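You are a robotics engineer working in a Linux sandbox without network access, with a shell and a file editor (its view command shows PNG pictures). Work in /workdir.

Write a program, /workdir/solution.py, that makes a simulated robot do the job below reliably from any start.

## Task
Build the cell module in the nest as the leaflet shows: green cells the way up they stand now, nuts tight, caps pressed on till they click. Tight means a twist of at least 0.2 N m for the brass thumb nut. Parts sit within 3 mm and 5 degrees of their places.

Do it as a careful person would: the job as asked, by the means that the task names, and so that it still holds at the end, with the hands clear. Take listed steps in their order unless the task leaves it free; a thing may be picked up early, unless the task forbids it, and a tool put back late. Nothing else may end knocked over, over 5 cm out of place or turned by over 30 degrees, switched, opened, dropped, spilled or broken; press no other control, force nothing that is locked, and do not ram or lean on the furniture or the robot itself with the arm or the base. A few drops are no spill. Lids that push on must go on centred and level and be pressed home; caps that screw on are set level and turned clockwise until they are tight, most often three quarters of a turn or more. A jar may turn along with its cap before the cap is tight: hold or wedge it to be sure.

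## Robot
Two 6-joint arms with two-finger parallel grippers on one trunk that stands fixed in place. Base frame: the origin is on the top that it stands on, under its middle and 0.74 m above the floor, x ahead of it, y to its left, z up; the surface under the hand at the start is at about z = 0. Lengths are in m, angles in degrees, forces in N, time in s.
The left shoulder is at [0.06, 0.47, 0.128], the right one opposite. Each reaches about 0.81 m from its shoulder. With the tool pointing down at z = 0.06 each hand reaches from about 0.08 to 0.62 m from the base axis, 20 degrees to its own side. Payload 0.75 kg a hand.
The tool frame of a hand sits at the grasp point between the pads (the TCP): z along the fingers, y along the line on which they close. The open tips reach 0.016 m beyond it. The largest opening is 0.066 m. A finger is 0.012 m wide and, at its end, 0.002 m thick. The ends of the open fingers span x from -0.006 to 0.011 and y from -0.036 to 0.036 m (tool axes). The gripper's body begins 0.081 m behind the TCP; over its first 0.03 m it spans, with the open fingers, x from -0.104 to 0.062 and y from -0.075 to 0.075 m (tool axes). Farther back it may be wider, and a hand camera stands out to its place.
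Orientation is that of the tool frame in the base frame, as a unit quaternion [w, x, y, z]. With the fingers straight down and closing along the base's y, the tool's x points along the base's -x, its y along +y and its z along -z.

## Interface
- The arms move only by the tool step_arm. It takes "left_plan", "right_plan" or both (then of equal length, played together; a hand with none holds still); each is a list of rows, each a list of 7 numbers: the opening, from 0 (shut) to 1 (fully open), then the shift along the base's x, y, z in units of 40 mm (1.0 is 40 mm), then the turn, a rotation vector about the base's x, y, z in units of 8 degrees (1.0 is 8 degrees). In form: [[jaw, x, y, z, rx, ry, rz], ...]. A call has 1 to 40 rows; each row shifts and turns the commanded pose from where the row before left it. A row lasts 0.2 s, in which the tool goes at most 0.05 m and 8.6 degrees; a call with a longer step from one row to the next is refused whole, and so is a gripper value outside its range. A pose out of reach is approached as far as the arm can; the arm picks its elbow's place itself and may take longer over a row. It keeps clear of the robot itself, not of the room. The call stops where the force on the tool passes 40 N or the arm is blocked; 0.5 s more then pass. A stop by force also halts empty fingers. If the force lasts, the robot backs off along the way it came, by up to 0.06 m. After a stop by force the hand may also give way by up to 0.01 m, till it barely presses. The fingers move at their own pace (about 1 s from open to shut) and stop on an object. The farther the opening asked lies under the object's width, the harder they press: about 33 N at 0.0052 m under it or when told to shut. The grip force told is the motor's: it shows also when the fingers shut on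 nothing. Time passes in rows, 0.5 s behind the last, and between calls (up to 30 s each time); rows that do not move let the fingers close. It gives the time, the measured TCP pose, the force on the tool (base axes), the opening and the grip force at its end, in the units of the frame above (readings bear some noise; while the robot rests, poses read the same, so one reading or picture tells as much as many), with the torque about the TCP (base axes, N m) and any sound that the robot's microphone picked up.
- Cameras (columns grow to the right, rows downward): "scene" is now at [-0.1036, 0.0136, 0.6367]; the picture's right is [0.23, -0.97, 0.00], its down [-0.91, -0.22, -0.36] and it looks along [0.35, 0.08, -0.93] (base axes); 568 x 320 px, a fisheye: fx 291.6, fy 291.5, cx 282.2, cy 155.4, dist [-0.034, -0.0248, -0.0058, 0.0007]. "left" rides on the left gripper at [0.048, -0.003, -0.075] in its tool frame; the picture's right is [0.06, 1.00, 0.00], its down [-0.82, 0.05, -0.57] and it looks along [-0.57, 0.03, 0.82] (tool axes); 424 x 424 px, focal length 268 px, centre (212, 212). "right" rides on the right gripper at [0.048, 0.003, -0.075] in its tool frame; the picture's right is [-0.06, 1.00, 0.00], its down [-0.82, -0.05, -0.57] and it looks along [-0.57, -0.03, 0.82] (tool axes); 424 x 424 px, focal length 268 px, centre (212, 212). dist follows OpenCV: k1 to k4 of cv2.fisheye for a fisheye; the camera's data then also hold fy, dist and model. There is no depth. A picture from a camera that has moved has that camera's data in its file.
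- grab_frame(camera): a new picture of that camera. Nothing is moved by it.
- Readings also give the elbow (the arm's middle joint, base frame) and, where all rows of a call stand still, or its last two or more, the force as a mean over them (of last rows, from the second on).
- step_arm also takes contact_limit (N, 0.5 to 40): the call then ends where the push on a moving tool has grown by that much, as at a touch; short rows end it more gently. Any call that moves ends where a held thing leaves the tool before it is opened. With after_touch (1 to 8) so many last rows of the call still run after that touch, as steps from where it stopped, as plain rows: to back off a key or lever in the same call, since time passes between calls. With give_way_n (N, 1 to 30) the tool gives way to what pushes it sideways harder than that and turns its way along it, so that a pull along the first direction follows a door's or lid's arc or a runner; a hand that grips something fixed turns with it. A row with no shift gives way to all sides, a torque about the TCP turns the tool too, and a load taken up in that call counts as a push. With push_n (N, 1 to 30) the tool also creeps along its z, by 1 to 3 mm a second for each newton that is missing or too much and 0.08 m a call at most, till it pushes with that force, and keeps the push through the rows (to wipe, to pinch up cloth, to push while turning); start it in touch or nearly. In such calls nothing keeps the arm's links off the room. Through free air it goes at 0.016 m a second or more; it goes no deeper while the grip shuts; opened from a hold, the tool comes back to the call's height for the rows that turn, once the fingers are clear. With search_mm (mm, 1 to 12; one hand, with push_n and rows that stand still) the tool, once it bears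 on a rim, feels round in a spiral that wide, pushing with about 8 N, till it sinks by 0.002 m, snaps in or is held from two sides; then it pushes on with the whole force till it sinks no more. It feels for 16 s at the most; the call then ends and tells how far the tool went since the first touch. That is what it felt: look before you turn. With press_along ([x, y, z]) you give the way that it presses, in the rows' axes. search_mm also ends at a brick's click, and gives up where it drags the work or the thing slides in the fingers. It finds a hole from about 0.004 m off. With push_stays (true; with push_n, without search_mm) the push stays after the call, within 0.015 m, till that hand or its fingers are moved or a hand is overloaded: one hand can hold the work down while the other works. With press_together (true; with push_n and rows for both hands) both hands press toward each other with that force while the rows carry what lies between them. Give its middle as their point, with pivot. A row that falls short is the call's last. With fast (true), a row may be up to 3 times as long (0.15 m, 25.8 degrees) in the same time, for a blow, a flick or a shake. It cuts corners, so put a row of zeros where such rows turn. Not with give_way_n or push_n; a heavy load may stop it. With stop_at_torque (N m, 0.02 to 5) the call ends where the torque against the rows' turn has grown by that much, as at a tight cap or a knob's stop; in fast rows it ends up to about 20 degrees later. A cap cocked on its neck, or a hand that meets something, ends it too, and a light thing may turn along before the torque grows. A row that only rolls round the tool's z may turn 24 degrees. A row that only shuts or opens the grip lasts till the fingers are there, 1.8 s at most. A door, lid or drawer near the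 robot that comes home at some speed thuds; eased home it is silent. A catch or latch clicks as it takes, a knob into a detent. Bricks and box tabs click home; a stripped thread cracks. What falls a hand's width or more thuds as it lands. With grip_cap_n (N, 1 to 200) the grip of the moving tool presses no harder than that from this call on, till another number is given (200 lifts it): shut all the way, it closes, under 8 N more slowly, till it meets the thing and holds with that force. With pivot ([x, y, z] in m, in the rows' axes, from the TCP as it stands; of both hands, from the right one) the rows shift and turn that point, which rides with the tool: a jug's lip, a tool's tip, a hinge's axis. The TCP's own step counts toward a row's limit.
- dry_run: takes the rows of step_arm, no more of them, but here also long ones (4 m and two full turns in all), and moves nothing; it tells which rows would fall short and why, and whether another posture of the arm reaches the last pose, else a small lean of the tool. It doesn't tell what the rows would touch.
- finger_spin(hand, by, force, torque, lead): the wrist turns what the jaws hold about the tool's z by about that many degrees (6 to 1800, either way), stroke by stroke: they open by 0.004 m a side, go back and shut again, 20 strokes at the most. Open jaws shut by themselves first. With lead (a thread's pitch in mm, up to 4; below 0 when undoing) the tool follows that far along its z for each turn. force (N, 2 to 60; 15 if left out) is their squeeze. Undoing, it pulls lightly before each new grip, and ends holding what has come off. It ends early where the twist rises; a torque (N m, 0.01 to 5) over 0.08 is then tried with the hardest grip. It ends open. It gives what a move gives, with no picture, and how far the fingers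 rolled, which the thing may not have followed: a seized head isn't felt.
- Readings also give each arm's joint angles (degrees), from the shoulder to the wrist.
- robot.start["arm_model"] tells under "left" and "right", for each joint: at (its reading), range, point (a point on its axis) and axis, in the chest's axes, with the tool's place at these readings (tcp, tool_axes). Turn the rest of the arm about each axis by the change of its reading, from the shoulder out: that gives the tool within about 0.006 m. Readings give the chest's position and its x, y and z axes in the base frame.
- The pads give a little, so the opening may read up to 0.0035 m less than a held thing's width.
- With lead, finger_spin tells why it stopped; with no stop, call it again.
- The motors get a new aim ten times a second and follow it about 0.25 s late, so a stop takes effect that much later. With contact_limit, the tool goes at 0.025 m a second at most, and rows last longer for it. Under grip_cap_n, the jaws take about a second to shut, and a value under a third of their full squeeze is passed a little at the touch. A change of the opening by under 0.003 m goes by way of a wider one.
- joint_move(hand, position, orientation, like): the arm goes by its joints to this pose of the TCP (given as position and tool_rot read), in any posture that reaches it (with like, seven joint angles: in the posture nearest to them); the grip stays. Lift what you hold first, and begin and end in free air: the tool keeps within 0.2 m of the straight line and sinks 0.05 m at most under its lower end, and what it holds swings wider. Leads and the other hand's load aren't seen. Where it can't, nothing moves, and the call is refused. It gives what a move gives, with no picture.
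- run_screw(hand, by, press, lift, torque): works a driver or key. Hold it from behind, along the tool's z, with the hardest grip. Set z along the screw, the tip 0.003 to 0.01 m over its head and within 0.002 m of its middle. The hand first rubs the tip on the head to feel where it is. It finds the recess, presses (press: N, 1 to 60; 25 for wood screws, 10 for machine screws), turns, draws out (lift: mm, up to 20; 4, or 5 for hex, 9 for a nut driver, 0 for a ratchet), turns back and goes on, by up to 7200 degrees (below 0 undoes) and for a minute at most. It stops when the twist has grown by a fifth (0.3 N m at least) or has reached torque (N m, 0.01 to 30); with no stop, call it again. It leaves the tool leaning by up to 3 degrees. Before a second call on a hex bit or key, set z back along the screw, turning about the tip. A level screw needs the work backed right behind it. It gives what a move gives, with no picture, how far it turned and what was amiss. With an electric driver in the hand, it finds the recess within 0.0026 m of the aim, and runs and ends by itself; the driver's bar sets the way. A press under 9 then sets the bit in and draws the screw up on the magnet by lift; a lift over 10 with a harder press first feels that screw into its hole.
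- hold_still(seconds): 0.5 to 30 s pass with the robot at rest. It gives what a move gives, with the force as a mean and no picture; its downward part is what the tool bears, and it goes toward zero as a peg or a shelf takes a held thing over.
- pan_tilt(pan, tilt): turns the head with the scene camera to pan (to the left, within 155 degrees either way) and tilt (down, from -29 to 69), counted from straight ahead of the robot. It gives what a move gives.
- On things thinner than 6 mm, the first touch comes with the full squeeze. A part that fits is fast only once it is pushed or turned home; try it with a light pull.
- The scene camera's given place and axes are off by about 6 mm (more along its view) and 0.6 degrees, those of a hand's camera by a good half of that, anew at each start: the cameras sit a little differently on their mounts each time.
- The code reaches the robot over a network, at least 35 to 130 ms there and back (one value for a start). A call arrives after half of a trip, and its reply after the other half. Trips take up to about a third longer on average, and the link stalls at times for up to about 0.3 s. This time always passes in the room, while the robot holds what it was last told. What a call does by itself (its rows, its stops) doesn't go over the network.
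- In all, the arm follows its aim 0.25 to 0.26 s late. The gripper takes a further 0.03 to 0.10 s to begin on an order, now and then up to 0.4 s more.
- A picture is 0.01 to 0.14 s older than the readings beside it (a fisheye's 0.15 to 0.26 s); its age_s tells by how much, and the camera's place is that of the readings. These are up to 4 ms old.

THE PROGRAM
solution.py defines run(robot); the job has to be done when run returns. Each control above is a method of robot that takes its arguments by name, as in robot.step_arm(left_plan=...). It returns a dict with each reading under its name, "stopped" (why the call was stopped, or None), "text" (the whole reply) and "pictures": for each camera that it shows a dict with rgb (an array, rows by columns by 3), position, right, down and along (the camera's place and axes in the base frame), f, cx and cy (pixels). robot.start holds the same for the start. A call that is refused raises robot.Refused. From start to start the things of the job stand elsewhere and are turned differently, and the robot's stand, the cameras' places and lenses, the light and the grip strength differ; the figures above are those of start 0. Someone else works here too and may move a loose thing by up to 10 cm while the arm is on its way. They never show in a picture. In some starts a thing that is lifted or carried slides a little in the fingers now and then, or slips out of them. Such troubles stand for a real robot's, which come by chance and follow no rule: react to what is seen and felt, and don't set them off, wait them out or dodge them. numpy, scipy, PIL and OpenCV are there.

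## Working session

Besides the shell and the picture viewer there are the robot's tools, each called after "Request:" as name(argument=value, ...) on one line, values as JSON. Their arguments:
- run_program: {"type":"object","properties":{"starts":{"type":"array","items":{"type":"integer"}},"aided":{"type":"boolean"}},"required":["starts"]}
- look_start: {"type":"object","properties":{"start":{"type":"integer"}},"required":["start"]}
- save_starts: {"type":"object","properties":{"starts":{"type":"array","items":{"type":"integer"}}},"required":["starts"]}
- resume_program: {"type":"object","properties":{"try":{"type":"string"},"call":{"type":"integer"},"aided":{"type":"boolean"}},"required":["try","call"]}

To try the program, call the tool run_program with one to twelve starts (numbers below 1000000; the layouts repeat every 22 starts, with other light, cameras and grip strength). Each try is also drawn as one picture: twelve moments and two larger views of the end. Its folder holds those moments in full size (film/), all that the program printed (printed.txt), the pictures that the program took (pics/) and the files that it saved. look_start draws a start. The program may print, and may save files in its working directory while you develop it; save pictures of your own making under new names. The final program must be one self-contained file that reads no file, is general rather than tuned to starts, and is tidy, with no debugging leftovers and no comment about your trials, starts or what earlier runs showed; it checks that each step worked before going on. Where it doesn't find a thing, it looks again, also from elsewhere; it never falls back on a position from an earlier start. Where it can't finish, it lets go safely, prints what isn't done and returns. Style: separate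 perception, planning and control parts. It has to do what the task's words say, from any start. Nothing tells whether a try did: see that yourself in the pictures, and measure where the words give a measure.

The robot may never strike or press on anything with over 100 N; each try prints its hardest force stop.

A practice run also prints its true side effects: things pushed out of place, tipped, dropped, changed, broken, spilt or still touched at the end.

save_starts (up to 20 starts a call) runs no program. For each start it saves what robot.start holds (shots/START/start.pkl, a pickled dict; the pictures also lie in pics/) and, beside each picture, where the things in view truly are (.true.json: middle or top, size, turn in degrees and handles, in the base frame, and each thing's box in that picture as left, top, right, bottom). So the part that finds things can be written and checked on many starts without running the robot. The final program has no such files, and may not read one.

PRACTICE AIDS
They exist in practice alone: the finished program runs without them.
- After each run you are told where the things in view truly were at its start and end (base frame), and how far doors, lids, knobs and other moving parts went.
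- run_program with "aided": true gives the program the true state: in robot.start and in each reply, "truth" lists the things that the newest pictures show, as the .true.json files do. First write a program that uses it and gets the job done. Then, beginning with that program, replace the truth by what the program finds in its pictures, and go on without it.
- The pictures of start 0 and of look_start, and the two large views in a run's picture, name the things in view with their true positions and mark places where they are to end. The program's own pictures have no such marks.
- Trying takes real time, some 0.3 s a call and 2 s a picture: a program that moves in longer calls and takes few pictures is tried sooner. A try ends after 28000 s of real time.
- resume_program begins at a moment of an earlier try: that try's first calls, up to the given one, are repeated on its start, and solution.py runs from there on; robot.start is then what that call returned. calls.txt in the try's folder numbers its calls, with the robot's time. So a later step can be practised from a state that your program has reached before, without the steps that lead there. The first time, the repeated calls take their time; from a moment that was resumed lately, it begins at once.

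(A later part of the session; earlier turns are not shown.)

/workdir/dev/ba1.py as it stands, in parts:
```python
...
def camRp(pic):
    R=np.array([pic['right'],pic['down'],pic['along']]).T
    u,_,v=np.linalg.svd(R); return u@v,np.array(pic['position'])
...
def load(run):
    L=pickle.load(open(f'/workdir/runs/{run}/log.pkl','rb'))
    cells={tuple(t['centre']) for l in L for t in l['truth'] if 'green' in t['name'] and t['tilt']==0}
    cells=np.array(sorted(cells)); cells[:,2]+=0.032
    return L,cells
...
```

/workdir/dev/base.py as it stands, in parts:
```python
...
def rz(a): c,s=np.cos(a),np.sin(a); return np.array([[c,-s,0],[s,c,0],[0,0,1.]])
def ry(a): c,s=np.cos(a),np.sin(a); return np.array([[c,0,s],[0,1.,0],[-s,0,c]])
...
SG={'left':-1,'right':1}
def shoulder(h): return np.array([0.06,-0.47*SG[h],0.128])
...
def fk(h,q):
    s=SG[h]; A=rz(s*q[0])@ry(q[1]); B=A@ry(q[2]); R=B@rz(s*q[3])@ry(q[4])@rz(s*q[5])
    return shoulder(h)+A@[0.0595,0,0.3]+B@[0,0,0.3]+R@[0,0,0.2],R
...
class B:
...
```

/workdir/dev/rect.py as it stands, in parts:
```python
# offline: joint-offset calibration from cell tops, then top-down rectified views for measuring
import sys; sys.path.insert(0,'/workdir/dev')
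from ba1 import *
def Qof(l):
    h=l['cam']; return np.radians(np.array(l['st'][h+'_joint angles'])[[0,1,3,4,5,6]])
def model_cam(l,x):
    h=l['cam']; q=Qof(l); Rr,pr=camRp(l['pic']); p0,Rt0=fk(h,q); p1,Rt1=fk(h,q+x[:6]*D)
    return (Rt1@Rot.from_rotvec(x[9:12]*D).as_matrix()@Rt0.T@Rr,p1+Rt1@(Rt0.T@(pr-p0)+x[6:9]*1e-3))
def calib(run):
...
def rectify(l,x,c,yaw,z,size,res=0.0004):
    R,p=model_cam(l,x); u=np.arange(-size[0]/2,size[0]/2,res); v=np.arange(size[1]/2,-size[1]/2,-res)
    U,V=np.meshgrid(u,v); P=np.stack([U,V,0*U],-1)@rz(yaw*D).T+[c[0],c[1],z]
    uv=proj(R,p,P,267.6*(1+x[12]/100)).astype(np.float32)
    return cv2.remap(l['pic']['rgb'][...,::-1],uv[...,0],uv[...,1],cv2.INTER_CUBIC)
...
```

View /workdir/tmp/m.png

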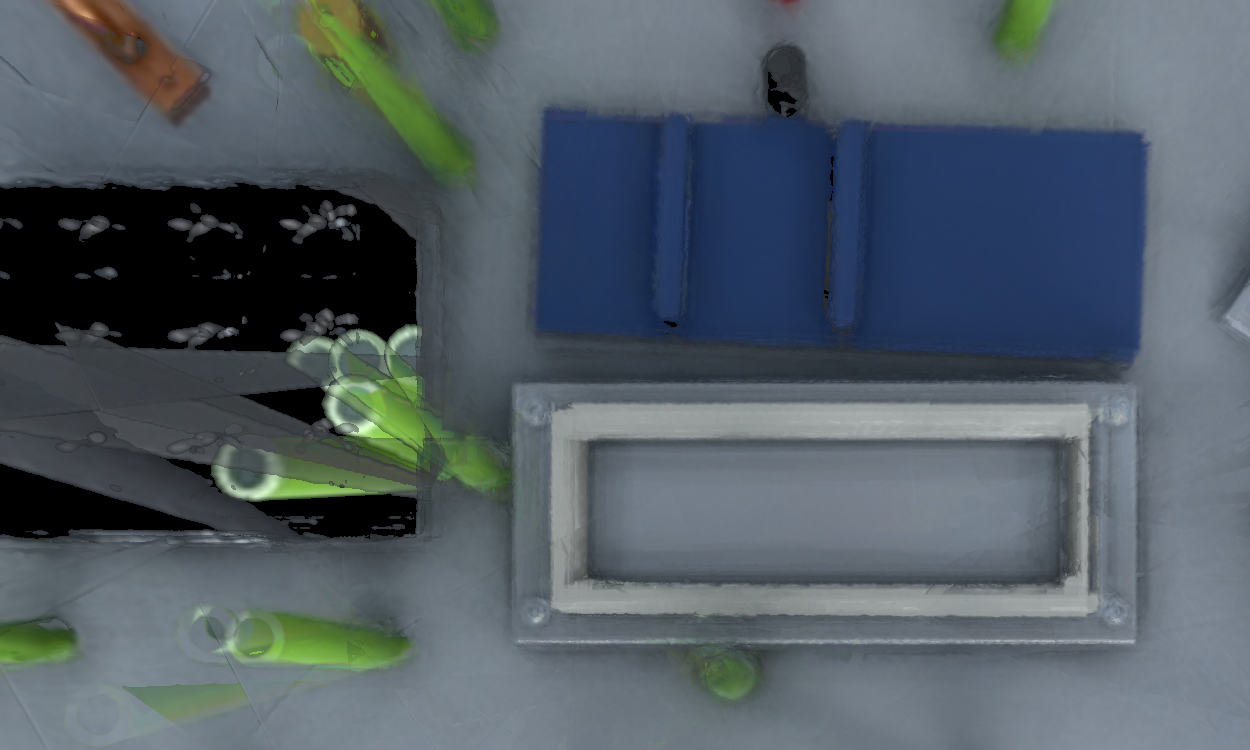

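```bash
cd /workdir && cat > dev/edges0.py <<'EOF'
import sys; sys.path.insert(0,'/workdir/dev')
from rect import *
CH={'dark':(-1/3,-1/3,-1/3),'bright':(1/3,1/3,1/3),'green':(-.5,1,-.5),'blue':(-1,0,1),'copper':(1,0,-1),'red':(1,-1,0),'any':(1/3,1/3,1/3),'brass':(.5,.5,-1)}
CN=list(CH)
def E(P,T,O,ch,vis=True,tag=0):
    P=np.asarray(P,float); n=len(P)
    return np.c_[P,np.broadcast_to(T,(n,3)),np.broadcast_to(O,(n,3)),np.full(n,CN.index(ch)),np.broadcast_to(vis,n),np.full(n,tag)]
def seg(a,b,O,ch,n,vis=True):
    a=np.array(a,float);b=np.array(b,float); t=(np.arange(n)+.5)/n
    return E(a+t[:,None]*(b-a),(b-a)/np.linalg.norm(b-a),O,ch,vis)
def box(L,W,z0,z1,C,ch,nl=30,nw=12,nz=2,c=(0,0),bottom=True):
    out=[]; cx,cy=c; top=C[2]>z1
    for s in (-1,1):
        v=s*(C[1]-cy)>W/2
        out.append(seg((cx-L/2,cy+s*W/2,z1),(cx+L/2,cy+s*W/2,z1),(0,s,1),ch,nl,v!=top))
        out.append(seg((cx-L/2,cy+s*W/2,z0),(cx+L/2,cy+s*W/2,z0),(0,s,-1),ch,nl,v and bottom))
        u=s*(C[0]-cx)>L/2
        out.append(seg((cx+s*L/2,cy-W/2,z1),(cx+s*L/2,cy+W/2,z1),(s,0,1),ch,nw,u!=top))
        out.append(seg((cx+s*L/2,cy-W/2,z0),(cx+s*L/2,cy+W/2,z0),(s,0,-1),ch,nw,u and bottom))
        if nz:
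          for t in (-1,1):
            out.append(seg((cx+s*L/2,cy+t*W/2,z0),(cx+s*L/2,cy+t*W/2,z1),(s,t,0),ch,nz,u!=(t*(C[1]-cy)>W/2)))
    return np.vstack(out)
def rectangle(L,W,z,ch,sign=1,nl=30,nw=12,vis=lambda n,d:True):
    out=[]
    for s in (-1,1):
        out.append(seg((-L/2,s*W/2,z),(L/2,s*W/2,z),(0,s*sign,0),ch,nl,vis(np.array([0,s,0]),W/2)))
        out.append(seg((s*L/2,-W/2,z),(s*L/2,W/2,z),(s*sign,0,0),ch,nw,vis(np.array([s,0,0]),L/2)))
    return np.vstack(out)
def circle(c,r,ch,n=16,C=None,side=0):
    a=(np.arange(n)+.5)*2*np.pi/n; N=np.c_[np.cos(a),np.sin(a),0*a]; P=np.array(c)+r*N
    vis=True if side==0 else side*((C-P)*N).sum(1)>0
    return E(P,np.c_[-N[:,1],N[:,0],0*a],N,ch,vis)
def sides(c,r,z0,z1,C,ch,n=8):
    d=C[:2]-c; L=np.hypot(*d); a0=np.arctan2(d[1],d[0]); b=np.arccos(min(1,r/L)); out=[]
    for s in (-1,1):
        N=np.array([np.cos(a0+s*b),np.sin(a0+s*b),0]); p=np.array([*c,0])+r*N
        out.append(seg(p+[0,0,z0],p+[0,0,z1],N,ch,n,L>r*1.2))
    return np.vstack(out)
def channels(rgb):
    im=cv2.GaussianBlur(rgb.astype(np.float32),(0,0),0.7)
    return [im@np.float32(CH[c]) for c in CN]
def search(chs,uv,nrm,ch,rad,mask=None):
    s=np.arange(-rad-1,rad+1.01,0.5); tn=np.c_[-nrm[:,1],nrm[:,0]]
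    prof=np.zeros((len(uv),len(s)),np.float32); bad=np.zeros(len(uv),bool)
    for k in np.unique(ch):
        m=ch==k
        for t in (-1,0,1):
            G=(uv[m,None]+s[None,:,None]*nrm[m,None]+t*tn[m,None]).astype(np.float32)
            prof[m]+=cv2.remap(chs[int(k)],G[...,0],G[...,1],cv2.INTER_CUBIC,borderMode=cv2.BORDER_REPLICATE)/3
    g=prof[:,:-2]-prof[:,2:]; s=s[1:-1]
    g[ch==CN.index('any')]=np.abs(g[ch==CN.index('any')])
    pk=(g[:,1:-1]>=g[:,:-2])&(g[:,1:-1]>g[:,2:])
    sc=np.where(pk,g[:,1:-1]*np.exp(-0.5*(s[1:-1]/(0.8*rad))**2),-1)
    j=sc.argmax(1)+1; i=np.arange(len(uv)); a,b,c=g[i,j-1],g[i,j],g[i,j+1]
    off=s[j]+0.5*0.5*(a-c)/np.minimum(a-2*b+c,-1e-6)
    return off,np.where(sc.max(1)>0,b,0)
FM=None
def finger_mask():
    global FM
    if FM is None:
        FM={}
        for h in SG:
            m=np.zeros((424,424),np.uint8)
            for poly in ([(-5,-5),(50,-5),(160,240),(155,290),(-5,255)],[(430,-5),(360,-5),(280,230),(285,285),(430,245)]):
                cv2.fillPoly(m,[423-np.array(poly)],1)
            FM[h]=m
    return FM
def rigid(x,kind):
    if kind=='flat': return rz(x[2]*D),np.array([x[0],x[1],0])*1e-3
    if kind=='pt': return np.eye(3),np.array([x[0],x[1],0])*1e-3
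    return Rot.from_rotvec(x[3:]*D).as_matrix(),x[:3]*1e-3
EOF
cat > dev/ba2.py <<'EOF'
import sys; sys.path.insert(0,'/workdir/dev')
from edges0 import *
import json
DIM=dict(bL=240,bW=90,bH=6,nL=250,nW=104,nH=12,fL=215,fW=83,fH=24,iL=191,iW=59,iH=20,cr=9.2,cri=6.5,cH=65,kH=32,kL=190,kW=58,pL=190,pW=58,pH=10,
         hp=21.5,hy=12,hr=10,phr=9.5,sx=82,psr=3.3,cL=195,cW=63,hx=5.4)
def m_cell(d,C):
    return np.vstack([sides(np.zeros(2),d['cr'],0.004,0.058,C,'green',12),circle((0,0,d['cH']),d['cri'],'dark',16)])
def m_blue(d,C): return box(d['bL'],d['bW'],0,d['bH'],C,'blue',nz=0)
def m_nest(d,C):
    far=lambda n,h:C@n<h
    return np.vstack([rectangle(d['fL'],d['fW'],d['fH'],'bright',vis=far),rectangle(d['cL'],d['cW'],d['fH'],'bright',-1,vis=lambda n,h:C@n>h+.02),rectangle(d['nL'],d['nW'],d['nH'],'any',vis=far)])
def holes(d): return [((i-2.5)*d['hp']+s*d['hx'],s*d['hy']) for s in (1,-1) for i in range(6)]
def m_carrier(d,C): return box(d['kL'],d['kW'],0,d['kH'],C,'dark',nz=4)
def m_plate(d,C):
    return np.vstack([box(d['pL'],d['pW'],0,d['pH'],C,'dark',nz=0,bottom=False)]+[circle((s*d['sx'],0,d['pH']),d['psr'],'dark',10) for s in (-1,1)]+[circle((*c,d['pH']),d['phr'],'any',12) for c in holes(d)])
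def dims(v): return {k:x*1e-3 for k,x in zip(DIM,v)}
def blob_pose(L,X,kind):
    res=0.002; acc=0
    for l in L:
        im=rectify(l,X[l['cam']],(0.33,0.0),-90,0.006 if kind=='blue' else 0.024,(0.4,0.3),res).astype(float)
        acc=acc+((im[...,0]>1.7*im[...,2])&(im[...,0]>50) if kind=='blue' else ((im[...,2]>im[...,0]-3)&(im[...,0]>100)&(np.abs(im[...,1]-im[...,0])<22)))
    best=(-1e9,)
    for yaw in np.arange(-8,8.1,1):
        U,V=np.meshgrid(np.arange(-.13,.1301,res),np.arange(.07,-.0701,-res)); c,s=np.cos(yaw*D),np.sin(yaw*D); u=np.abs(c*U+s*V); v=np.abs(-s*U+c*V)
        T=((u<.12)&(v<.045)) if kind=='blue' else ((u<.108)&(v<.042)&~((u<.097)&(v<.031)))
        r=cv2.matchTemplate(acc.astype(np.float32),T.astype(np.float32),cv2.TM_CCOEFF_NORMED); _,m,_,loc=cv2.minMaxLoc(r)
        if m>best[0]: best=(m,330+150-(loc[1]+35)*2,200-(loc[0]+65)*2,yaw-90)
    return np.array(best[1:])
class Prob:
    def __init__(s,run):
        s.run=run; s.L,cells,s.X=calib(run); s.chs=[channels(l['pic']['rgb']) for l in s.L]
        T={t['name']:t for l in s.L for t in l['truth']}
        s.B=[dict(m=m_cell,k='pt',x=c[:2]*1e3,sig=0.3) for c in cells if c[2]<0.066]
        s.B+=[dict(m=m_blue,k='flat',x=blob_pose(s.L,s.X,'blue'),sig=30),dict(m=m_nest,k='flat',x=blob_pose(s.L,s.X,'nest'),sig=30)]
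        for n,m in (('black cell carrier',m_carrier),('black top plate',m_plate)): s.B.append(dict(m=m,k='flat',x=np.array([*np.array(T[n]['centre'][:2])*1e3,T[n]['yaw']]),sig=0.3))
        for b in s.B: b['x0']=b['x'].copy()
        print([b['x'] for b in s.B[-4:-2]])
        s.V=np.zeros((len(s.L),6)); s.I={h:np.zeros(4) for h in SG}
    def cam(s,i,X=None,V=None):
        l=s.L[i]; R,p=model_cam(l,s.X[l['cam']] if X is None else X); V=s.V[i] if V is None else V
        return Rot.from_rotvec(V[3:]*D).as_matrix()@R,p+V[:3]*1e-3
def projI(R,p,P,fs,I):
    X=(P-p)@R; x=X[:,:2]/X[:,2:]; x=x*(1+I[2]*0.01*(x**2).sum(1,keepdims=True)); return x*267.6*(1+fs/100)*[1,1+I[3]/100]+211.5+I[:2]
def measure(pr,dv,rad):
    d=dims(dv); obs=[]
    for i,l in enumerate(pr.L):
        h=l['cam']; R,p=pr.cam(i); fs=pr.X[h][12]; I=pr.I[h]
        for j,b in enumerate(pr.B):
            Rb,pb=rigid(b['x'],b['k']); C=Rb.T@(p-pb)
            if np.linalg.norm(C)>0.5: continue
            e=b['m'](d,C); P=e[:,:3]@Rb.T+pb; z=(P-p)@R[:,2]
            if z.max()<0.03: continue
            uv=projI(R,p,P,fs,I); ok=(e[:,10]>0)&(z>0.03)&(np.abs(uv-211.5).max(1)<205)
            ok[ok]&=finger_mask()[h][uv[ok,1].astype(int),uv[ok,0].astype(int)]==0
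            for jj,o in enumerate(pr.B):
                if o['m'] is m_cell and jj!=j:
                    c=o['x']*1e-3; dd=P-p; t=np.clip(((c-p[:2])*dd[:,:2]).sum(1)/(dd[:,:2]**2).sum(1),0,1); Q=p+t[:,None]*dd
                    ok&=~((np.hypot(*(Q[:,:2]-c).T)<0.013)&(Q[:,2]<0.085))
            if ok.sum()<6: continue
            idx=np.nonzero(ok)[0]; m=np.cross(e[idx,3:6]@Rb.T,P[idx]-p); m*=np.sign((m*(e[idx,6:9]@Rb.T)).sum(1))[:,None]
            n=(m@R)[:,:2]; n/=np.linalg.norm(n,axis=1,keepdims=True)
            off,st=search(pr.chs[i],uv[idx],n,e[idx,9],rad); g=st>(3)
            if g.sum()<6: continue
            obs.append((i,j,idx[g],n[g],(uv[idx]+off[:,None]*n)[g],e[idx[g],9].astype(int),st[g]))
    return obs
def solve(prs,dv,bias,rad,vsig,free_dims=True,its=1):
    nd=len(dv); off=nd+len(CN); lay=[]
    for pr in prs:
        o={}
        for h in SG: o[h]=off; off+=17
        for j,b in enumerate(pr.B): o['b',j]=off; off+=len(b['x'])
        for i in range(len(pr.L)): o['v',i]=off; off+=6
        lay.append(o)
    H=np.zeros((off,off)); G=np.zeros(off); allr=[]
    def prior(k,val,sig):
        k=np.arange(k,k+len(val)); H[k,k]+=1/np.asarray(sig,float)**2; G[k]+=val/np.asarray(sig,float)**2
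    prior(0,dv-np.array(list(DIM.values())),np.full(nd,3. if free_dims else 1e-3)); prior(nd,bias,np.full(len(CN),0.3))
    d=dims(dv); dd=[dims(dv+np.eye(nd)[k]*0.01) for k in range(nd)]
    for pr,o in zip(prs,lay):
        for h in SG: prior(o[h],np.r_[pr.X[h],pr.I[h]],[3]*6+[3]*3+[.5]*3+[1]+[1,1,1,.3])
        for j,b in enumerate(pr.B): prior(o['b',j],b['x']-b['x0'],np.full(len(b['x']),b['sig']))
        for i in range(len(pr.L)): prior(o['v',i],pr.V[i],[vsig[0]]*3+[vsig[1]]*3)
        pr.obs=measure(pr,dv,rad); JX={}; pr.res=[]
        for i,j,idx,n,tg,ch,st in pr.obs:
            h=pr.L[i]['cam']; R,p=pr.cam(i); fs=pr.X[h][12]; I=pr.I[h]; b=pr.B[j]; Rb,pb=rigid(b['x'],b['k']); C=Rb.T@(p-pb)
            if i not in JX:
                J=np.zeros((6,12))
                for k in range(12):
                    R2,p2=pr.cam(i,pr.X[h]+np.eye(13)[k]*0.01); J[:3,k]=(p2-p)*1e5; J[3:,k]=Rot.from_matrix(R2@R.T).as_rotvec()/D*100
                JX[i]=J
            Pl=b['m'](d,C)[idx,:3]; P=Pl@Rb.T+pb; f=lambda P,fs=fs,I=I:((projI(R,p,P,fs,I)-tg)*n).sum(1)
            r0=f(P); r=r0+bias[ch]; g=np.stack([(f(P+np.eye(3)[k]*1e-5)-r0)*100 for k in range(3)],1)
            Jv=np.c_[-g,-np.cross((P-p)*1e3,g)*D]
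            Jb=g[:,:2] if b['k']=='pt' else np.c_[g[:,:2],np.cross((P-pb)*1e3,g)[:,2]*D]
            key=b['m'].__name__
            if key not in USE: USE[key]=[k for k in range(nd) if np.abs(b['m'](dd[k],C)[:,:3]-b['m'](d,C)[:,:3]).max()>0]
            Jd=np.stack([(((b['m'](dd[k],C)[idx,:3]-Pl)@Rb.T)*g).sum(1)*1e5 for k in USE[key]],1)
            Ji=np.c_[(f(P,fs+.01)-r0)*100,np.stack([(f(P,fs,I+np.eye(4)[k]*.01)-r0)*100 for k in range(4)],1)]
            J=np.c_[Jd,np.eye(len(CN))[ch],Jv@JX[i],Ji,Jb,Jv]
            cols=np.r_[USE[key],nd+np.arange(len(CN)),o[h]+np.arange(17),o['b',j]+np.arange(Jb.shape[1]),o['v',i]+np.arange(6)].astype(int)
            w=1/(1+(r/(rad/5))**2)**2/0.5**2*np.minimum(1,st/10)
            H[np.ix_(cols,cols)]+=J.T@(J*w[:,None]); G[cols]+=J.T@(w*r); allr.append(r); pr.res.append((key,ch,r))
    x=-np.linalg.solve(H,G); dv+=x[:nd]; bias+=x[nd:nd+len(CN)]
    for pr,o in zip(prs,lay):
        for h in SG: pr.X[h]=pr.X[h]+x[o[h]:o[h]+13]; pr.I[h]+=x[o[h]+13:o[h]+17]
        for j,b in enumerate(pr.B): b['x']=b['x']+x[o['b',j]:o['b',j]+len(b['x'])]
        for i in range(len(pr.L)): pr.V[i]+=x[o['v',i]:o['v',i]+6]
    allr=np.concatenate(allr); print(rad,len(allr),np.median(np.abs(allr)).round(3))
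USE={}
def overlay(pr,i,S=3):
    im=cv2.resize(pr.L[i]['pic']['rgb'][...,::-1],None,fx=S,fy=S,interpolation=cv2.INTER_CUBIC); d=dims(dv); R,p=pr.cam(i); h=pr.L[i]['cam']
    for ii,j,idx,n,tg,ch,st in pr.obs:
        if ii!=i: continue
        b=pr.B[j]; Rb,pb=rigid(b['x'],b['k']); uv=projI(R,p,b['m'](d,Rb.T@(p-pb))[idx,:3]@Rb.T+pb,pr.X[h][12],pr.I[h])
        for a,t in zip(uv,tg): cv2.circle(im,tuple(np.round((a+.5)*S-.5).astype(int).tolist()),1,(0,0,255) if np.linalg.norm(a-t)>0.7 else (255,0,255),-1)
    return im[::-1,::-1]
if __name__=='__main__':
    prs=[Prob(r) for r in ('004_start5','004_start6','005_start4','005_start9')]
    dv=np.array(list(DIM.values()),float); bias=np.zeros(len(CN))
    for rad,vs in ((8,(.3,.1)),(8,(.3,.1)),(6,(.5,.2)),(5,(1,.3)),(4,(1,.3)),(3,(1,.3)),(3,(1,.3)),(2.5,(1,.3)),(2.5,(1,.3))): solve(prs,dv,bias,rad,vs)
    print({k:round(float(v),2) for k,v in zip(DIM,dv)},dict(zip(CN,bias.round(2))))
    for pr in prs:
        for h in SG:
            idx=[i for i,l in enumerate(pr.L) if l['cam']==h]
            print(pr.run,h,pr.X[h].round(2),pr.I[h].round(2),pr.V[idx].std(0).round(2))
        pr.chs=None
    pickle.dump((prs,dv,bias),open('/workdir/tmp/ba2.pkl','wb'))
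    cv2.imwrite('/workdir/tmp/m.png',np.hstack([overlay(prs[1],11,2),overlay(prs[2],18,2)]))
EOF
time python3 dev/ba2.py 2>&1 | grep -v Warn
```

```text
004_start5 left 35 [ 0.06  0.16  0.03 -0.46 -0.09 -2.79  3.75 -2.43 -0.62 -0.06 -0.04  0.03 -0.16] 0.33886170841765306
004_start5 right 47 [ 0.04 -0.04 -0.55  0.58  0.37 -3.81 -3.54 -2.92  1.52 -0.2  -0.17 -0.   -0.14] 0.28277897712069944
[array([354., -46., -90.]), array([296., -50., -89.])]
004_start6 left 64 [ 0.9   0.25 -0.09 -3.23  0.07  2.43 -0.81 -1.84 -2.71 -0.38 -0.14 -0.01 -0.59] 0.5703759975664298
004_start6 right 55 [-1.68 -0.1  -0.17  2.13  2.58 -0.17 -5.28 -0.04  1.79 -0.18  0.17 -0.    0.11] 0.30073848825934135
[array([390.,  -8., -92.]), array([268., -10., -90.])]
005_start4 left 24 [-1.01  0.47 -0.6   2.11  0.9   0.71 -0.39  0.77 -0.28  0.04 -0.45 -0.01 -0.01] 0.37248979642129143
005_start4 right 6 [ 0.95  0.17 -0.58 -1.46 -1.69 -1.34  0.84  2.2  -0.71 -0.   -0.17 -0.02 -0.17] 0.33661035718392895
[array([404.,   0., -89.]), array([274.,  -2., -90.])]
005_start9 left 16 [ 1.51  0.54 -0.86 -3.79  0.11 -0.96 -5.02 -0.95  6.33  0.   -0.11  0.02 -0.18] 0.35625777704650297
005_start9 right 14 [ 0.25  0.07 -0.33 -1.68  0.53 -5.23 -3.13 -0.96  4.64 -0.07 -0.02 -0.01  0.14] 0.2301390698920045
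[array([404.,  -8., -90.]), array([274.,   0., -90.])]
8 37269 1.13
8 37422 0.415
6 36762 0.297
5 36240 0.237
4 35639 0.208
3 35123 0.193
3 35153 0.186
2.5 34818 0.179
2.5 34800 0.175
{'bL': 250.62, 'bW': 90.48, 'bH': 3.38, 'nL': 250.15, 'nW': 104.56, 'nH': 9.92, 'fL': 211.79, 'fW': 79.66, 'fH': 20.25, 'iL': 191.0, 'iW': 59.0, 'iH': 20.0, 'cr': 9.43, 'cri': 6.69, 'cH': 62.55, 'kH': 28.88, 'kL': 190.12, 'kW': 58.27, 'pL': 190.35, 'pW': 58.46, 'pH': 8.57, 'hp': 22.0, 'hy': 12.28, 'hr': 10.0, 'phr': 9.73, 'sx': 84.05, 'psr': 4.0, 'cL': 193.01, 'cW': 62.22, 'hx': 5.48} {'dark': np.float64(-0.52), 'bright': np.float64(0.37), 'green': np.float64(-0.67), 'blue': np.float64(-0.6), 'copper': np.float64(0.0), 'red': np.float64(0.0), 'any': np.float64(-0.16), 'brass': np.float64(0.0)}
004_start5 left [ 0.22  0.29  0.06 -0.6  -0.11 -2.71  3.77 -2.39  0.95 -0.1  -0.05  0.12 -0.3 ] [-0.2  -0.33  0.04 -0.06] [0.42 0.33 0.29 0.09 0.06 0.06]
004_start5 right [-0.18  0.06 -0.3   0.88  0.08 -3.84 -2.2  -2.14  2.01 -0.03 -0.25 -0.05 -0.16] [ 0.19 -0.37  0.06  0.06] [0.37 0.34 0.43 0.07 0.07 0.07]
004_start6 left [ 1.16  0.7  -0.4  -3.59  0.26  2.68 -0.77 -2.08 -2.53 -0.39 -0.05 -0.03 -0.43] [ 0.26 -0.16  0.01  0.03] [0.45 0.51 0.86 0.19 0.13 0.12]
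004_start6 right [-1.74  0.21 -0.16  2.14  2.48 -0.2  -4.96  0.05  0.69 -0.09  0.26 -0.   -0.1 ] [-0.13 -0.1   0.19 -0.04] [0.58 0.95 1.05 0.17 0.11 0.06]
005_start4 left [-1.09  0.35 -0.2   2.15  0.58  0.56  0.22  0.98  1.18  0.18 -0.34 -0.04 -0.19] [-0.29 -1.26 -0.11  0.16] [0.48 0.56 0.39 0.09 0.15 0.11]
005_start4 right [ 1.4   0.37 -0.51 -2.28 -1.53 -0.05  0.77  3.43 -1.67  0.03  0.17 -0.12 -0.5 ] [ 0.25 -1.31 -0.2   0.18] [1.11 0.77 0.78 0.21 0.21 0.23]
005_start9 left [ 1.38  0.95 -0.88 -3.59 -0.07 -0.85 -3.77 -1.56  3.84 -0.03 -0.06  0.06 -0.1 ] [-0.37 -0.57 -0.03  0.09] [0.73 0.27 0.31 0.06 0.09 0.08]
005_start9 right [ 0.33  0.56 -0.82 -1.71  0.89 -5.14 -1.2  -0.41  4.87  0.08 -0.2  -0.16  0.02] [-0.04 -0.26  0.25  0.12] [0.8  0.67 0.87 0.16 0.18 0.15]
real	1m29.738s
user	1m21.036s
sys	0m8.673s
```

View /workdir/tmp/m.png

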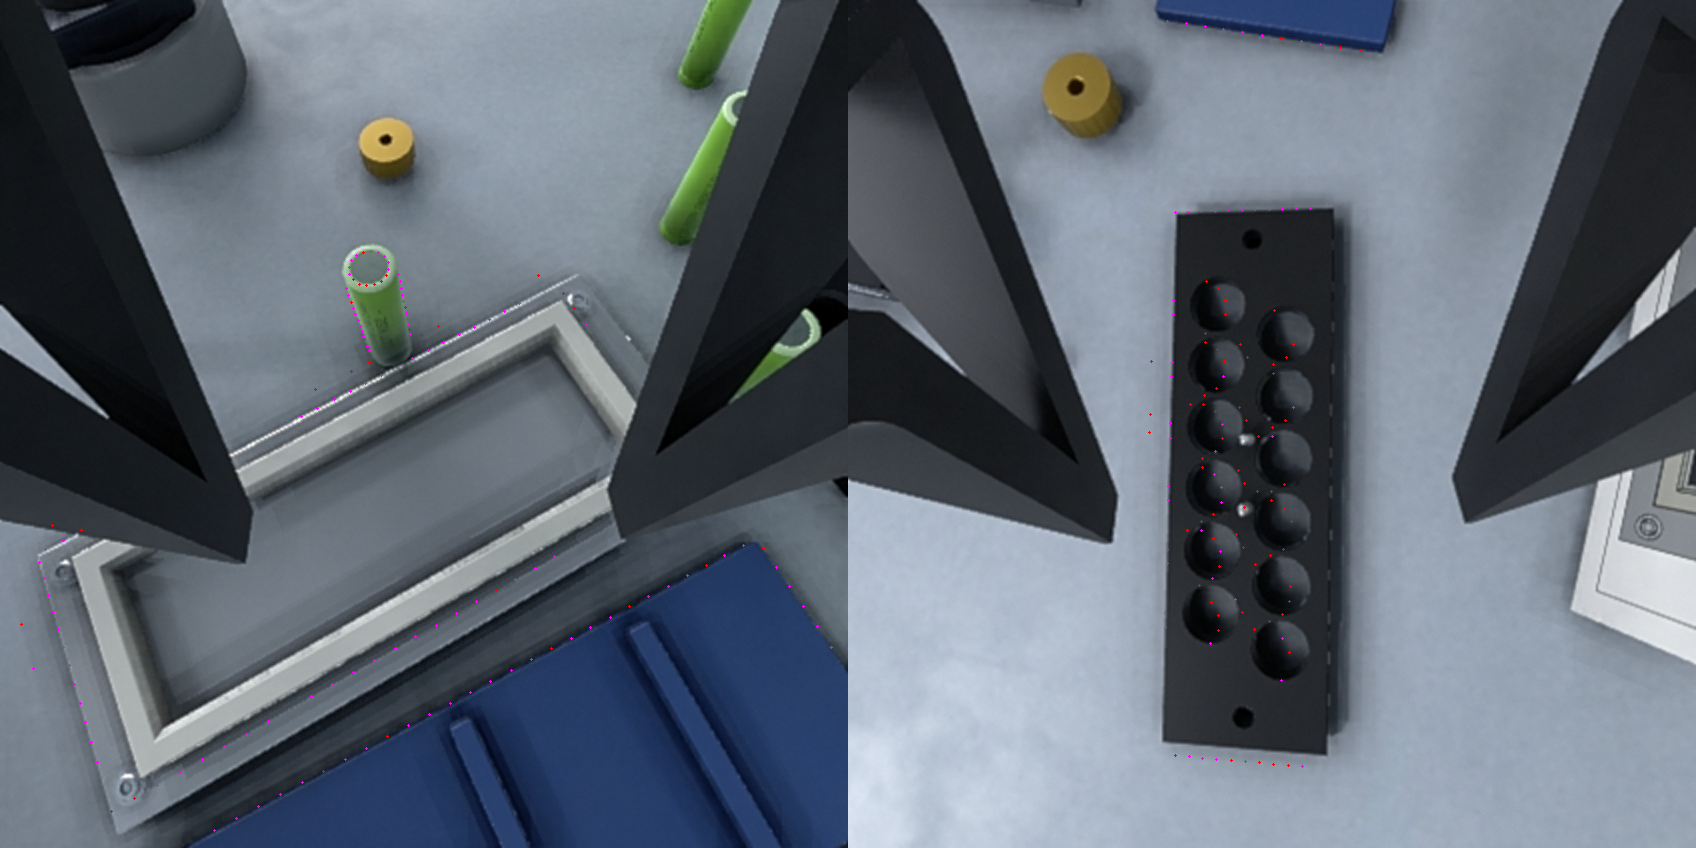

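```bash
cd /workdir && python3 - <<'EOF'
import re
s=open('dev/ba2.py').read()
s=s.replace("DIM=dict(bL=240,bW=90,bH=6,nL=250,nW=104,nH=12,fL=215,fW=83,fH=24,iL=191,iW=59,iH=20,cr=9.2,cri=6.5,cH=65,kH=32,kL=190,kW=58,pL=190,pW=58,pH=10,\n         hp=21.5,hy=12,hr=10,phr=9.5,sx=82,psr=3.3,cL=195,cW=63,hx=5.4)",
"DIM=dict(bL=250,bW=90,bH=6,nL=250,nW=104,nH=12,fL=212,fW=80,fH=22,cr=9.2,cri=6.5,cH=65,kH=30,kL=190,kW=58,pL=190,pW=58,pH=10,\n         hp=22,hy=12,phr=9.5,sx=82,psr=3.3,cL=195,cW=63,hx=5.5)")
s=s.replace("((im[...,2]>im[...,0]-3)&(im[...,0]>100)&(np.abs(im[...,1]-im[...,0])<22))","np.clip((im[...,2]-im[...,0]).clip(-15,15)*2+(im[...,1]-130).clip(-30,60),-40,80)*(np.ptp(im,axis=2)<30)*(im[...,1]>70)")
s=s.replace("np.full(nd,3. if free_dims else 1e-3)","np.array([1e-3 if k in ('cH','kL','pL','pH','bH') else 3 for k in DIM])")
s=s.replace("((8,(.3,.1)),(8,(.3,.1)),(6,","((16,(.3,.1)),(14,(.3,.1)),(12,(.3,.1)),(10,(.3,.1)),(8,(.3,.1)),(8,(.3,.1)),(6,")
s=s.replace("solve(prs,dv,bias,rad,vs)\n","solve(prs,dv,bias,rad,vs,rad<7)\n")
s=s.replace("else 3 for k in DIM]","or not free_dims else 3 for k in DIM]").replace("np.full(len(CN),0.3))","np.full(len(CN),0.3 if free_dims else 1e-3))")
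open('dev/ba2.py','w').write(s)
EOF
time python3 dev/ba2.py 2>&1 | grep -v Warn | tail -28
```

```text
005_start4 left 24 [-1.01  0.47 -0.6   2.11  0.9   0.71 -0.39  0.77 -0.28  0.04 -0.45 -0.01 -0.01] 0.37248979642129143
005_start4 right 6 [ 0.95  0.17 -0.58 -1.46 -1.69 -1.34  0.84  2.2  -0.71 -0.   -0.17 -0.02 -0.17] 0.33661035718392895
[array([404.,   0., -89.]), array([274.,  -2., -89.])]
005_start9 left 16 [ 1.51  0.54 -0.86 -3.79  0.11 -0.96 -5.02 -0.95  6.33  0.   -0.11  0.02 -0.18] 0.35625777704650297
005_start9 right 14 [ 0.25  0.07 -0.33 -1.68  0.53 -5.23 -3.13 -0.96  4.64 -0.07 -0.02 -0.01  0.14] 0.2301390698920045
[array([404.,  -8., -90.]), array([274.,   0., -90.])]
16 38492 1.259
14 38444 0.483
12 38183 0.416
10 38252 0.395
8 38060 0.379
8 38064 0.369
6 37813 0.353
5 37612 0.199
4 37274 0.178
3 36917 0.169
3 36915 0.162
2.5 36630 0.158
2.5 36599 0.155
{'bL': 251.09, 'bW': 90.91, 'bH': 6.0, 'nL': 250.43, 'nW': 104.95, 'nH': 11.42, 'fL': 212.45, 'fW': 80.19, 'fH': 22.03, 'cr': 9.44, 'cri': 6.69, 'cH': 65.0, 'kH': 29.82, 'kL': 190.0, 'kW': 58.21, 'pL': 190.0, 'pW': 57.97, 'pH': 10.0, 'hp': 22.06, 'hy': 12.31, 'phr': 9.86, 'sx': 84.21, 'psr': 3.93, 'cL': 192.42, 'cW': 60.7, 'hx': 5.53} {'dark': np.float64(-0.51), 'bright': np.float64(-0.01), 'green': np.float64(-0.69), 'blue': np.float64(-1.04), 'copper': np.float64(0.0), 'red': np.float64(0.0), 'any': np.float64(-0.19), 'brass': np.float64(0.0)}
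004_start5 left [ 0.26  0.32 -0.19 -0.67  0.12 -2.69  3.88 -2.37 -1.05 -0.08 -0.08  0.12  0.01] [-0.23  0.31  0.03 -0.12] [0.26 0.27 0.36 0.09 0.04 0.06]
004_start5 right [-0.19  0.02 -0.47  0.88  0.21 -3.86 -2.68 -2.16  0.73 -0.06 -0.23 -0.04 -0.14] [ 0.29  0.17  0.1  -0.  ] [0.34 0.25 0.42 0.08 0.08 0.06]
004_start6 left [ 1.1   0.67 -0.52 -3.51  0.4   2.54 -0.11 -2.31 -5.88 -0.42 -0.   -0.03  0.2 ] [-0.02  0.28  0.04 -0.05] [0.5  0.59 0.94 0.17 0.09 0.11]
004_start6 right [-1.74  0.21 -0.33  2.16  2.58 -0.16 -4.59  0.08 -2.2  -0.15  0.08 -0.02  0.41] [-0.13  0.83  0.05 -0.11] [0.56 1.09 1.7  0.36 0.32 0.07]
005_start4 left [-1.02  0.28 -0.32  2.07  0.78  0.65  0.14  0.94  0.16  0.14 -0.28 -0.04 -0.24] [-0.1  -1.32 -0.18  0.13] [0.47 0.44 0.37 0.07 0.09 0.09]
005_start4 right [ 1.5  -0.01 -0.31 -2.41 -1.57  0.03  0.91  3.5  -2.8  -0.18 -0.01 -0.13 -0.16] [ 0.83  0.2  -0.1   0.01] [1.13 0.92 0.77 0.16 0.25 0.16]
005_start9 left [ 1.44  0.83 -1.03 -3.7   0.16 -0.81 -4.01 -1.23  3.21 -0.01 -0.07  0.06  0.12] [ 0.01  0.03 -0.17 -0.04] [0.71 0.4  0.3  0.06 0.1  0.07]
005_start9 right [ 0.38  0.35 -0.76 -1.76  0.87 -5.13 -1.11 -0.64  3.28 -0.02 -0.24 -0.14  0.42] [ 0.24  0.98  0.06 -0.01] [0.61 0.62 0.81 0.14 0.08 0.15]
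real	2m4.692s
user	1m55.735s
sys	0m9.034s
```

View /workdir/tmp/m.png

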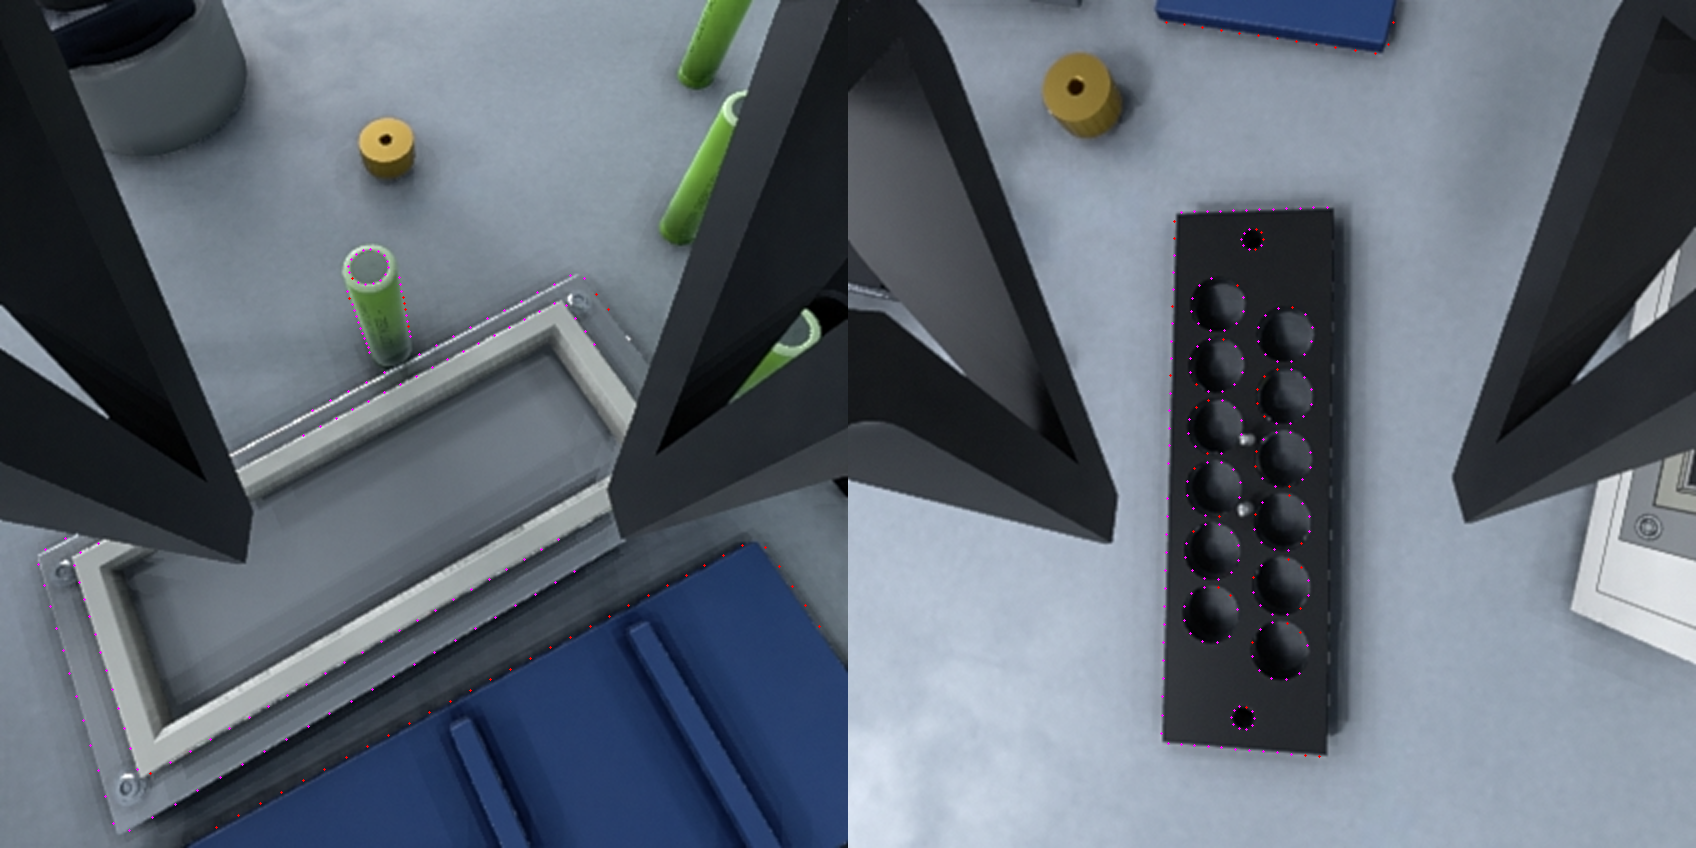

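```bash
cd /workdir && cat > dev/an1.py <<'EOF'
import sys; sys.path.insert(0,'/workdir/dev')
from ba2 import *
prs,dv,bias=pickle.load(open('/workdir/tmp/ba2.pkl','rb')); d=dims(dv)
out=[]
for pr in prs:
  for h in SG:
    views=[]
    for i,l in enumerate(pr.L):
        if l['cam']!=h: continue
        R,p=pr.cam(i); H=np.zeros((6,6)); G=np.zeros(6)
        for ii,j,idx,n,tg,ch,st in pr.obs:
            if ii!=i: continue
            b=pr.B[j]; Rb,pb=rigid(b['x'],b['k']); P=b['m'](d,Rb.T@(p-pb))[idx,:3]@Rb.T+pb
            f=lambda P:((projI(R,p,P,pr.X[h][12],pr.I[h])-tg)*n).sum(1); r0=f(P); r=r0+bias[ch]
            g=np.stack([(f(P+np.eye(3)[k]*1e-5)-r0)*100 for k in range(3)],1); J=np.c_[-g,-np.cross((P-p)*1e3,g)*D]
            w=1/(1+(r/.5)**2)**2/0.7**2; H+=J.T@(J*w[:,None]); G+=J.T@(w*r)
        x=-np.linalg.solve(H+np.eye(6)*1e-2,G)
        views.append(dict(R=Rot.from_rotvec(x[3:]*D).as_matrix()@R,p=p+x[:3]*1e-3,H=H,pic={k:v for k,v in l['pic'].items() if k!='rgb'},st=l['st'],cam=h))
    out.append((pr.run,h,views))
pickle.dump(out,open('/workdir/tmp/views.pkl','wb'))
EOF
python3 dev/an1.py; cat > dev/an2.py <<'EOF'
import sys; sys.path.insert(0,'/workdir/dev')
from rect import *
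out=pickle.load(open('/workdir/tmp/views.pkl','rb'))
def frames(h,q,dl=np.zeros(4)):
    s=SG[h]; A0=rz(s*q[0]);A=A0@ry(q[1]); B=A@ry(q[2]); C=B@rz(s*q[3]); Dm=C@ry(q[4]); R=Dm@rz(s*q[5])
    S=shoulder(h); El=S+A@[0.0595+dl[3],0,0.3+dl[0]]; W=El+B@[0,0,0.3+dl[1]]; T=W+R@[0,0,0.2]
    ax=np.array([[0,0,s],A[:,1],A[:,1],s*B[:,2],C[:,1],s*R[:,2]]); pt=np.array([S,S,El,W,W,W])
    return ax,pt,T,R
def grav(h,q):
    ax,pt,T,R=frames(h,q); S,El,W=pt[0],pt[2],pt[3]
    ms=[(0.8,S+(El-S)*.7,1),(0.7,(El+W)/2,2),(0.85,W+R@[-0.005,0,0.075],5)]
    return np.array([sum(m*np.cross(c-pt[j],[0,0,-9.81])@ax[j] for m,c,k in ms if k>=j) for j in range(6)])
def jac(h,q):
    ax,pt,T,R=frames(h,q); return np.c_[np.cross(ax,T-pt),ax].T
def prep(v):
    h=v['cam']; q=Qof(v); v['q']=q; v['g']=grav(h,q)
    v['tau']=jac(h,q).T@np.r_[v['st'][h+'_wrist_force'],v['st'][h+'_torque']]
    Rr,pr=camRp(v['pic']); p0,Rt0=fk(h,q); v['Rc']=Rt0.T@Rr; v['pc']=Rt0.T@(pr-p0)
T={'off':[3]*6,'cam':[3,3,3,.5,.5,.5],'sag':[1]*6,'base':[3,3,3,.5,.5],'len':[2,2,2,2],'scale':[1]*6,'tau':[.5]*6,'sgn':[.5]*6,'gsgn':[.5]*6,'ecc':[.5]*12}
def fit(views,terms,show=False):
    sig=np.concatenate([T[t] for t in terms]); cut=np.cumsum([0]+[len(T[t]) for t in terms])
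    def res(x,raw=False):
        P={t:np.zeros(len(T[t])) for t in T}; P.update({t:x[cut[i]:cut[i+1]] for i,t in enumerate(terms)}); rs=[]
        for v in views:
            h=v['cam']; q=v['q']
            dq=P['off']+P['sag']*v['g']+P['scale']*q+P['tau']*v['tau']+P['sgn']*np.tanh(v['tau']/[.5,.5,.5,.05,.05,.03])+P['gsgn']*np.tanh(v['g']/.05)+P['ecc'][:6]*np.sin(q)+P['ecc'][6:]*np.cos(q)
            ax,pt,p,R=frames(h,q+dq*D,P['len']*1e-3); Rb=Rot.from_rotvec([*P['base'][3:]*D,0]).as_matrix()
            p=Rb@(p-shoulder(h))+shoulder(h)+P['base'][:3]*1e-3; R=Rb@R
            Rc=R@Rot.from_rotvec(P['cam'][3:]*D).as_matrix()@v['Rc']; pc=p+R@(v['pc']+P['cam'][:3]*1e-3)
            e=np.r_[(pc-v['p'])*1e3,Rot.from_matrix(Rc@v['R'].T).as_rotvec()/D]
            rs.append(v['W']@e if not raw else e)
        return np.array(rs) if raw else np.r_[np.ravel(rs),x/sig]
    s=least_squares(res,np.zeros(len(sig)),loss='soft_l1')
    if show: print({t:s.x[cut[i]:cut[i+1]].round(2) for i,t in enumerate(terms)})
    return 2*s.cost
sets=[o for o in out if o[0].startswith('004')]
for r,h,vs in sets:
    for v in vs:
        prep(v); C=np.linalg.inv(v['H']+1e-3*np.eye(6))+np.diag([.15]*3+[.03]*3)**2; v['W']=np.linalg.cholesky(np.linalg.inv(C)).T
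if __name__=='__main__':
  print('base',[round(fit(vs,['off','cam'])) for r,h,vs in sets])
  for t in ['sag','base','len','scale','tau','sgn','gsgn','ecc']:
    print(t,[round(fit(vs,['off','cam',t])) for r,h,vs in sets])
EOF
time python3 dev/an2.py
```

```text
base [111, 127, 469, 538]
sag [101, 122, 328, 490]
base [60, 71, 186, 406]
len [107, 125, 370, 508]
scale [89, 100, 313, 492]
tau [95, 115, 368, 495]
sgn [103, 120, 349, 513]
gsgn [105, 124, 393, 502]
ecc [88, 97, 308, 466]
real	1m8.446s
user	1m8.530s
sys	0m0.104s
```

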